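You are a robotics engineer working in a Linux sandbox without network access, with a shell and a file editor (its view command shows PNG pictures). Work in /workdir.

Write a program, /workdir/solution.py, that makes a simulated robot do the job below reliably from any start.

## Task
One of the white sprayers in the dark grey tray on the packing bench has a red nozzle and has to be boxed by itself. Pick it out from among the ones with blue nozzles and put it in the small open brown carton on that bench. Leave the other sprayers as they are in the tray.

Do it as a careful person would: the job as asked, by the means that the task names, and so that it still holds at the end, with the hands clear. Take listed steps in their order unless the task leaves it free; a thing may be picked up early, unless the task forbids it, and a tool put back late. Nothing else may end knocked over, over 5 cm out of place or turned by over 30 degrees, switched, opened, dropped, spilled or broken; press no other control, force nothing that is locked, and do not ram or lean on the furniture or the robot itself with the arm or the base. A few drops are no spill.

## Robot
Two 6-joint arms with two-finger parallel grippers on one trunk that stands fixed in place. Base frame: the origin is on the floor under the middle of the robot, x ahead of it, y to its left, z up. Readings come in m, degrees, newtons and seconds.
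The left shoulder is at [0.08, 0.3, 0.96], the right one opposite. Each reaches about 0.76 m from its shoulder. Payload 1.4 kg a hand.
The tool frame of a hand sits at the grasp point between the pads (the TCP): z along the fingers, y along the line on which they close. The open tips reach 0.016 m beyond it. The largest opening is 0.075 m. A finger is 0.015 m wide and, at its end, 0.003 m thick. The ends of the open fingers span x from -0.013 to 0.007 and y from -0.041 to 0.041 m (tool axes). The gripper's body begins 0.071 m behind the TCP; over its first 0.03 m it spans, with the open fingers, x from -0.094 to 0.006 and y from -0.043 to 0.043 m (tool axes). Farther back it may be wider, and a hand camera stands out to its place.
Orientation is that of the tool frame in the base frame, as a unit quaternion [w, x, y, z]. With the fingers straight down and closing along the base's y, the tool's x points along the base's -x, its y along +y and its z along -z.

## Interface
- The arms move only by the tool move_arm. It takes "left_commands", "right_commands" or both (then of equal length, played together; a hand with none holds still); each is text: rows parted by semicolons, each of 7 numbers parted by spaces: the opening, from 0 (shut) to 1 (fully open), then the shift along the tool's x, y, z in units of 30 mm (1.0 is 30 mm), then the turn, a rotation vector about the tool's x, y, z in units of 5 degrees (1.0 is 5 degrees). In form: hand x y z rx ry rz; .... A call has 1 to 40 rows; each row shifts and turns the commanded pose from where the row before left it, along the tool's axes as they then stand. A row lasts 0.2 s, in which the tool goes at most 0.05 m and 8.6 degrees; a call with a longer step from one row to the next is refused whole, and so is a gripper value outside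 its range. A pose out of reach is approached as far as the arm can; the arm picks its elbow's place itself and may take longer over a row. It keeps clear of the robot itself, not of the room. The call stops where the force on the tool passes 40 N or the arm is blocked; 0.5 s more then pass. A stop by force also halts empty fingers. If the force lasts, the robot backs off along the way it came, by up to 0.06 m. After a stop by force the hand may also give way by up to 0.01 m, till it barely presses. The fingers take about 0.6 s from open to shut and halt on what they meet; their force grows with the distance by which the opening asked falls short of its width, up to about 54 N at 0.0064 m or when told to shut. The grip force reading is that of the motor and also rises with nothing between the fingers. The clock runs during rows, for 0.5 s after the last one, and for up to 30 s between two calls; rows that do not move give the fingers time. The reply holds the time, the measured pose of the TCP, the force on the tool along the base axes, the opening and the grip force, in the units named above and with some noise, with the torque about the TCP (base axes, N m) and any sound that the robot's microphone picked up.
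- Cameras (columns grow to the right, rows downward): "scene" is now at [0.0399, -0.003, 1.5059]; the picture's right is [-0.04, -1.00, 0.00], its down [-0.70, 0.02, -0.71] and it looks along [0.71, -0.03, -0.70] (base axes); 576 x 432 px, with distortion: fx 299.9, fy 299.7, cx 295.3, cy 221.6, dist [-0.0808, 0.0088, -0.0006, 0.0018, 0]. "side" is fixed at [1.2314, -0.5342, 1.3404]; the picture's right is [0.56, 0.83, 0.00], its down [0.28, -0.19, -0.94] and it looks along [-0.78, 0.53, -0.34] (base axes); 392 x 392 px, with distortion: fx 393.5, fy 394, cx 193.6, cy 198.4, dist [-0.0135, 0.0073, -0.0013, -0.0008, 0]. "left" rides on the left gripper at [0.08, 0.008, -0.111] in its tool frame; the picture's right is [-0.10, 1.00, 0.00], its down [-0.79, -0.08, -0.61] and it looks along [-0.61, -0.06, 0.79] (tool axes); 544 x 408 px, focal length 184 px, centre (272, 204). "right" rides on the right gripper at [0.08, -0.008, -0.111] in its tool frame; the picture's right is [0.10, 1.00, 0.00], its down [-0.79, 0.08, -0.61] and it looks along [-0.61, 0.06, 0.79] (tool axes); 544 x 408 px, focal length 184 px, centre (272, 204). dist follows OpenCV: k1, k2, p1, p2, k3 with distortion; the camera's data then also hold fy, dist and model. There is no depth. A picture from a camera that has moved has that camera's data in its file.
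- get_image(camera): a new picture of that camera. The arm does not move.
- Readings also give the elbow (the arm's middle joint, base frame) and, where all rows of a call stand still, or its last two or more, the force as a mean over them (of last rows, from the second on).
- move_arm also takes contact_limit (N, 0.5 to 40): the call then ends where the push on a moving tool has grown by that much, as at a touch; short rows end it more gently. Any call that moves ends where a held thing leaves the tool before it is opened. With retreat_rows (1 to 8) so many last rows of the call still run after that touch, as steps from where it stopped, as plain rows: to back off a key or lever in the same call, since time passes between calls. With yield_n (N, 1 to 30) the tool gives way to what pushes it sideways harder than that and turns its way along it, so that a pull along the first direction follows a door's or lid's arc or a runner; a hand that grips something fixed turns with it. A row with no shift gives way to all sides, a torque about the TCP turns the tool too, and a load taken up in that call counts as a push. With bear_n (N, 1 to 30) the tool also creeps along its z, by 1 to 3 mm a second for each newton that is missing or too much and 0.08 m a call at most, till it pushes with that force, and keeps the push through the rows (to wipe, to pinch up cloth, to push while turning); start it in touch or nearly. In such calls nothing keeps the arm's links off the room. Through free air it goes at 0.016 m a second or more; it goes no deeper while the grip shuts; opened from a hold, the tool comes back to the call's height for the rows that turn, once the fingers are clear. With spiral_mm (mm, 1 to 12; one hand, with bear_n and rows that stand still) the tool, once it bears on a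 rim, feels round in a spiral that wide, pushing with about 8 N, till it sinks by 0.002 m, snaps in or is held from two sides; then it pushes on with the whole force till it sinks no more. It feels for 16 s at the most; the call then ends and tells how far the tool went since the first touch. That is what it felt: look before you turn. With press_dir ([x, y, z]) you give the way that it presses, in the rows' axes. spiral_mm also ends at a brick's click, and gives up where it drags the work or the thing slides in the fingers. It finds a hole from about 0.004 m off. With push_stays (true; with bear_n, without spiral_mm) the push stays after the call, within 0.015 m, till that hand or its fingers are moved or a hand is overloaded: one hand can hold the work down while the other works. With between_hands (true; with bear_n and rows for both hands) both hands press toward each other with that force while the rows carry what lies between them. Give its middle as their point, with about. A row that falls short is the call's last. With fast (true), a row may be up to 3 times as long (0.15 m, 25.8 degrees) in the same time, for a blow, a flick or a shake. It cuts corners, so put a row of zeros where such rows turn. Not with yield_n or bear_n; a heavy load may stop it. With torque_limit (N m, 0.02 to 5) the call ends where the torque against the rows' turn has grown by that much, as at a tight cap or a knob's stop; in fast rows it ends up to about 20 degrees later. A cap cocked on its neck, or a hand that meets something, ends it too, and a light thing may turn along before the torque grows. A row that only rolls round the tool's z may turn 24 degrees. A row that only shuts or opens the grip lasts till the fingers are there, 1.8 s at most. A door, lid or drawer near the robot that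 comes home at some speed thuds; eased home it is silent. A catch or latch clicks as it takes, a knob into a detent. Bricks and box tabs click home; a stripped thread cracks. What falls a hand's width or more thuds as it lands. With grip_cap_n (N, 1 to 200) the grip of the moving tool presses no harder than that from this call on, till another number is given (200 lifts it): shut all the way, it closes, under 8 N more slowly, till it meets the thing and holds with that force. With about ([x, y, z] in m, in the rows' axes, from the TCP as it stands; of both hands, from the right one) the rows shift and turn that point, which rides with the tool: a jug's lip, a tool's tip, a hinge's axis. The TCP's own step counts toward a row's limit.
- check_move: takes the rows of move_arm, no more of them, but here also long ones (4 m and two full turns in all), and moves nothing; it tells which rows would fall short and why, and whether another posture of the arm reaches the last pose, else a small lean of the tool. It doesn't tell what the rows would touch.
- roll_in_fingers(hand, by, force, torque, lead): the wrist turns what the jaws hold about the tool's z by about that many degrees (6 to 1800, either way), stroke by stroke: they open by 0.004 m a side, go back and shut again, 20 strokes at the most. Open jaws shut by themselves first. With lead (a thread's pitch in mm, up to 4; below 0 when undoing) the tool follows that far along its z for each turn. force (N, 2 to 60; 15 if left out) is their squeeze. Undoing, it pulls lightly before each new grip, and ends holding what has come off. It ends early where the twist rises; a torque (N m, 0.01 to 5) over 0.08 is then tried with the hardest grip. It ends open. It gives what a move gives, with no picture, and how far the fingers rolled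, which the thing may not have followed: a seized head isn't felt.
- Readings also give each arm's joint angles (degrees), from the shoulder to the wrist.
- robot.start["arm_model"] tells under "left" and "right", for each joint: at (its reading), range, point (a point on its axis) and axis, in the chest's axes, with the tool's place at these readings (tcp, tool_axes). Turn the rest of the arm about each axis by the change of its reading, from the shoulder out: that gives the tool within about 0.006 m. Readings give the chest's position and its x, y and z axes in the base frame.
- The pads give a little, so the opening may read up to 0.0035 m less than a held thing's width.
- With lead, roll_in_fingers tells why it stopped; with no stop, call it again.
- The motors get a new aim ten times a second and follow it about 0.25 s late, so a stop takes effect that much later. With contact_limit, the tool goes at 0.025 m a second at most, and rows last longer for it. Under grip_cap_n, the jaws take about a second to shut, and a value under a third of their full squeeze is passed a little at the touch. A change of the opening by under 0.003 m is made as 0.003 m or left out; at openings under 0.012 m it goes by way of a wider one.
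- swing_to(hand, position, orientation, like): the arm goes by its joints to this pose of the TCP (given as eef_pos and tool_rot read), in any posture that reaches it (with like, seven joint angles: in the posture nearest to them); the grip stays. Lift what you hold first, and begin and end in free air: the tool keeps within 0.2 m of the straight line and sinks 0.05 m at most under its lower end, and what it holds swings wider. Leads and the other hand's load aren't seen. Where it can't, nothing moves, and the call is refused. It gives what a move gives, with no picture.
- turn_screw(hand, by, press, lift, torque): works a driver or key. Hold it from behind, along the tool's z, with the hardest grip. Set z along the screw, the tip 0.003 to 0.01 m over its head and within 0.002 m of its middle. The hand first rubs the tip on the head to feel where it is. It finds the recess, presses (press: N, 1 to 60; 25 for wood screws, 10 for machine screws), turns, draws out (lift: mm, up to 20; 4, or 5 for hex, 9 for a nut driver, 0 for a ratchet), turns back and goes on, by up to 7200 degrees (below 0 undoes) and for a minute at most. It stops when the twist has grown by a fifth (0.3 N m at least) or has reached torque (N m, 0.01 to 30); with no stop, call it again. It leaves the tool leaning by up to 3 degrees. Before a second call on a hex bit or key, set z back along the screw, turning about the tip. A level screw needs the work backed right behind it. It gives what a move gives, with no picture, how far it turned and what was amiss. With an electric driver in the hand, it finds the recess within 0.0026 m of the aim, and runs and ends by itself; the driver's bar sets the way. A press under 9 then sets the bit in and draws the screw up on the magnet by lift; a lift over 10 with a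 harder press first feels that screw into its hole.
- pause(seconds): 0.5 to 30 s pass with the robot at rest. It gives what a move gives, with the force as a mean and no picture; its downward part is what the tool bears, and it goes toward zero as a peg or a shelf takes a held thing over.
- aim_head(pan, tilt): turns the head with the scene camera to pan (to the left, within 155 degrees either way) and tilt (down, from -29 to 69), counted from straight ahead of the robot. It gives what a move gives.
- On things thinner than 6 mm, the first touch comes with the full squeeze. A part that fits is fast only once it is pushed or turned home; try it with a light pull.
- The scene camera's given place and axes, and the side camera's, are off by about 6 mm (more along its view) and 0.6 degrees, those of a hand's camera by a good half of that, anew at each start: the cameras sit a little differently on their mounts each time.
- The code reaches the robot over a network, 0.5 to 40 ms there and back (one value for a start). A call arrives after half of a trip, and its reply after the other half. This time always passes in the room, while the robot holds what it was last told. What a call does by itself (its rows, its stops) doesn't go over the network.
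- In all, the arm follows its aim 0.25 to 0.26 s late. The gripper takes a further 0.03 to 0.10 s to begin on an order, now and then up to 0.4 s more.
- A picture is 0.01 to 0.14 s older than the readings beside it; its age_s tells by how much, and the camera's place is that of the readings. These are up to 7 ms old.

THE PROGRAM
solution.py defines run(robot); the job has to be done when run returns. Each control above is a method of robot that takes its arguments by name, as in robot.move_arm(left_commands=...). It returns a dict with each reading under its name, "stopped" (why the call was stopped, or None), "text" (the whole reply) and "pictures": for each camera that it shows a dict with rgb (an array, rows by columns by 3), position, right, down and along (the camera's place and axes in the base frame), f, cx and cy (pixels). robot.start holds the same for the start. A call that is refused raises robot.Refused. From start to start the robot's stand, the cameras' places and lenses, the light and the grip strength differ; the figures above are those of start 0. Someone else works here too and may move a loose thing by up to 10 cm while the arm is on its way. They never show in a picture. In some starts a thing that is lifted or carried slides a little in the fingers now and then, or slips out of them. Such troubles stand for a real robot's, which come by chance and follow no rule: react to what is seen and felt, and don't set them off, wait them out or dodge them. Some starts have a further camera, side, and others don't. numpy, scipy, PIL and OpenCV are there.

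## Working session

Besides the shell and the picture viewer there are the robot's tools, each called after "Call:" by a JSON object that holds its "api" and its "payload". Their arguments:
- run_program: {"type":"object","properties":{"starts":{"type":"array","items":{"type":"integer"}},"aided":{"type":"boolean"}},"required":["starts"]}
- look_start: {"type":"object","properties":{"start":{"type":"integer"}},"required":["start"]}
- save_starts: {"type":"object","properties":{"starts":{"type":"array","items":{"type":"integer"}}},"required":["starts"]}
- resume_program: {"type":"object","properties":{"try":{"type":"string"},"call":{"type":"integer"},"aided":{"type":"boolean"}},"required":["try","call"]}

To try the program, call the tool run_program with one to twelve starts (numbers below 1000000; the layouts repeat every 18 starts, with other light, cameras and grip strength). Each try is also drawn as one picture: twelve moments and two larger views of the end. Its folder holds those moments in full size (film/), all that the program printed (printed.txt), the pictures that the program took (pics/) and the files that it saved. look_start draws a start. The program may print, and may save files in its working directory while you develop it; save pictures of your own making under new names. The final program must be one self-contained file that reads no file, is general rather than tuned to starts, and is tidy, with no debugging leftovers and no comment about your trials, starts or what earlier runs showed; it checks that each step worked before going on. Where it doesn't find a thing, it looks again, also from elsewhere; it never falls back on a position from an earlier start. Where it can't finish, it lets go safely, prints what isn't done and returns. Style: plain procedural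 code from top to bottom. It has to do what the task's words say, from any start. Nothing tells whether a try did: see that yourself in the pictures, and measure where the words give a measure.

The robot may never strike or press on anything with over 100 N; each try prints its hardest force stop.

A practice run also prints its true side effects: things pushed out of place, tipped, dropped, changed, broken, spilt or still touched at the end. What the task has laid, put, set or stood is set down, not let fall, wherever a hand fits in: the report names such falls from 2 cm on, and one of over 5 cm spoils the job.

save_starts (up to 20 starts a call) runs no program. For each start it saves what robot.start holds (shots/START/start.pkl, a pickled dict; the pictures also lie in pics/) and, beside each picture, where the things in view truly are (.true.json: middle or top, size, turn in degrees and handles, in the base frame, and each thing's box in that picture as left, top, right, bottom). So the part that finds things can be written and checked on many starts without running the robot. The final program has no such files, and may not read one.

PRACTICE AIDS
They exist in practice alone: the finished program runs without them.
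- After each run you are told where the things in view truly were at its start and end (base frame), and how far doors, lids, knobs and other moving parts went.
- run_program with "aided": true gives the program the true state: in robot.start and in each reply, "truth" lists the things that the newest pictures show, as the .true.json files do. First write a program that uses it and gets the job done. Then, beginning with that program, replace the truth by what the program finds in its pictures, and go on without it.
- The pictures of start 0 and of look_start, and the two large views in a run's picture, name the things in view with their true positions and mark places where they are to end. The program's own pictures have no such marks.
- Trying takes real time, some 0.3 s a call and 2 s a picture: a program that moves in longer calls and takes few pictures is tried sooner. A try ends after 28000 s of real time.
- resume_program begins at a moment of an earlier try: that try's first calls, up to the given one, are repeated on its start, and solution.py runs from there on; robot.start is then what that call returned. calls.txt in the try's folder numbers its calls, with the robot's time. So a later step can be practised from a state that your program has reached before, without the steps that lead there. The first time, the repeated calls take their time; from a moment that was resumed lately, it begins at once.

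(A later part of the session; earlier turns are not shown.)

View /workdir/runs/019_start888888/film.png

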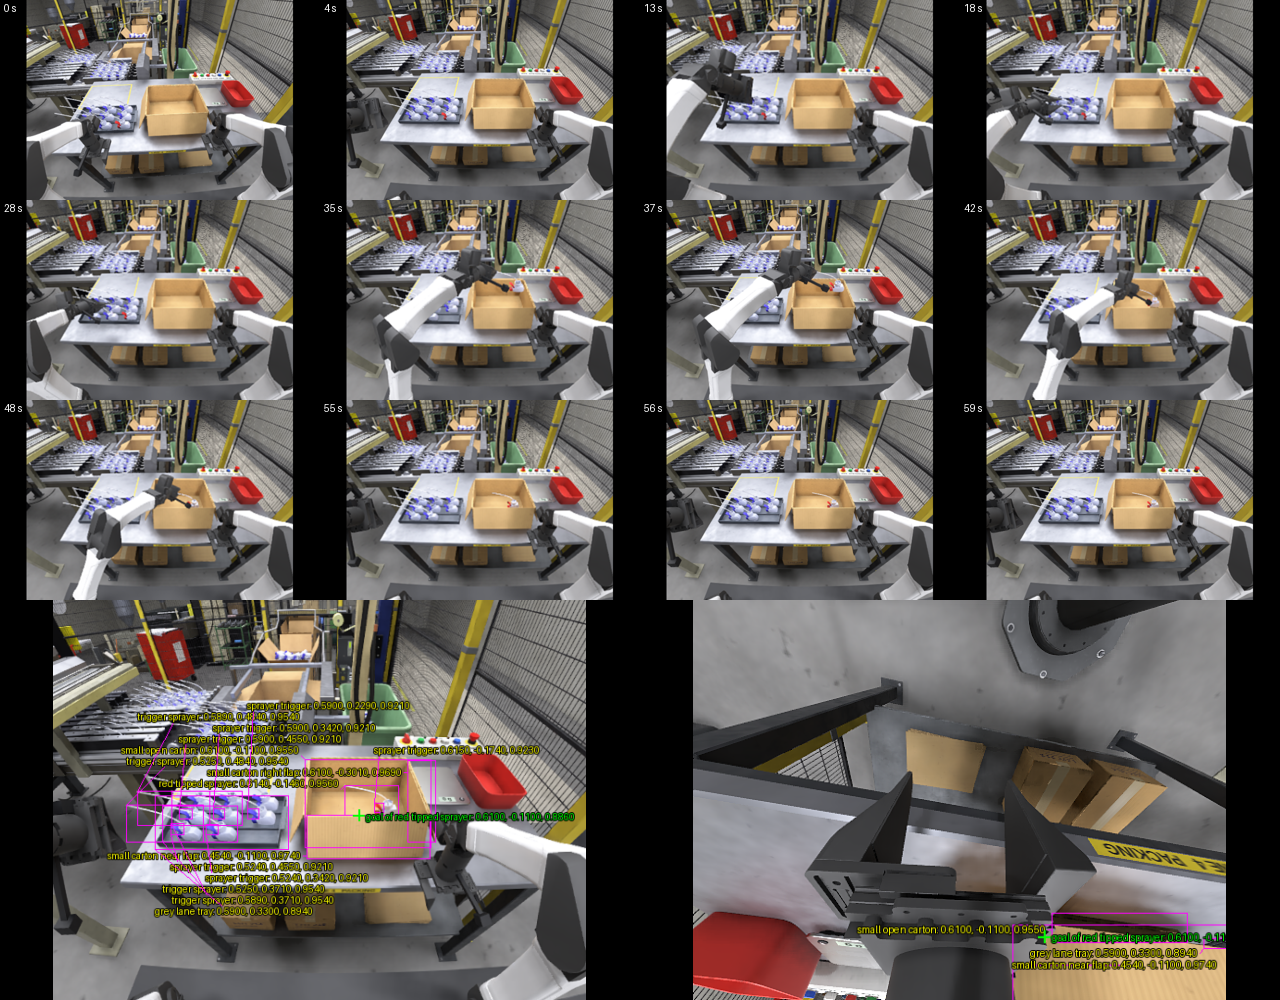

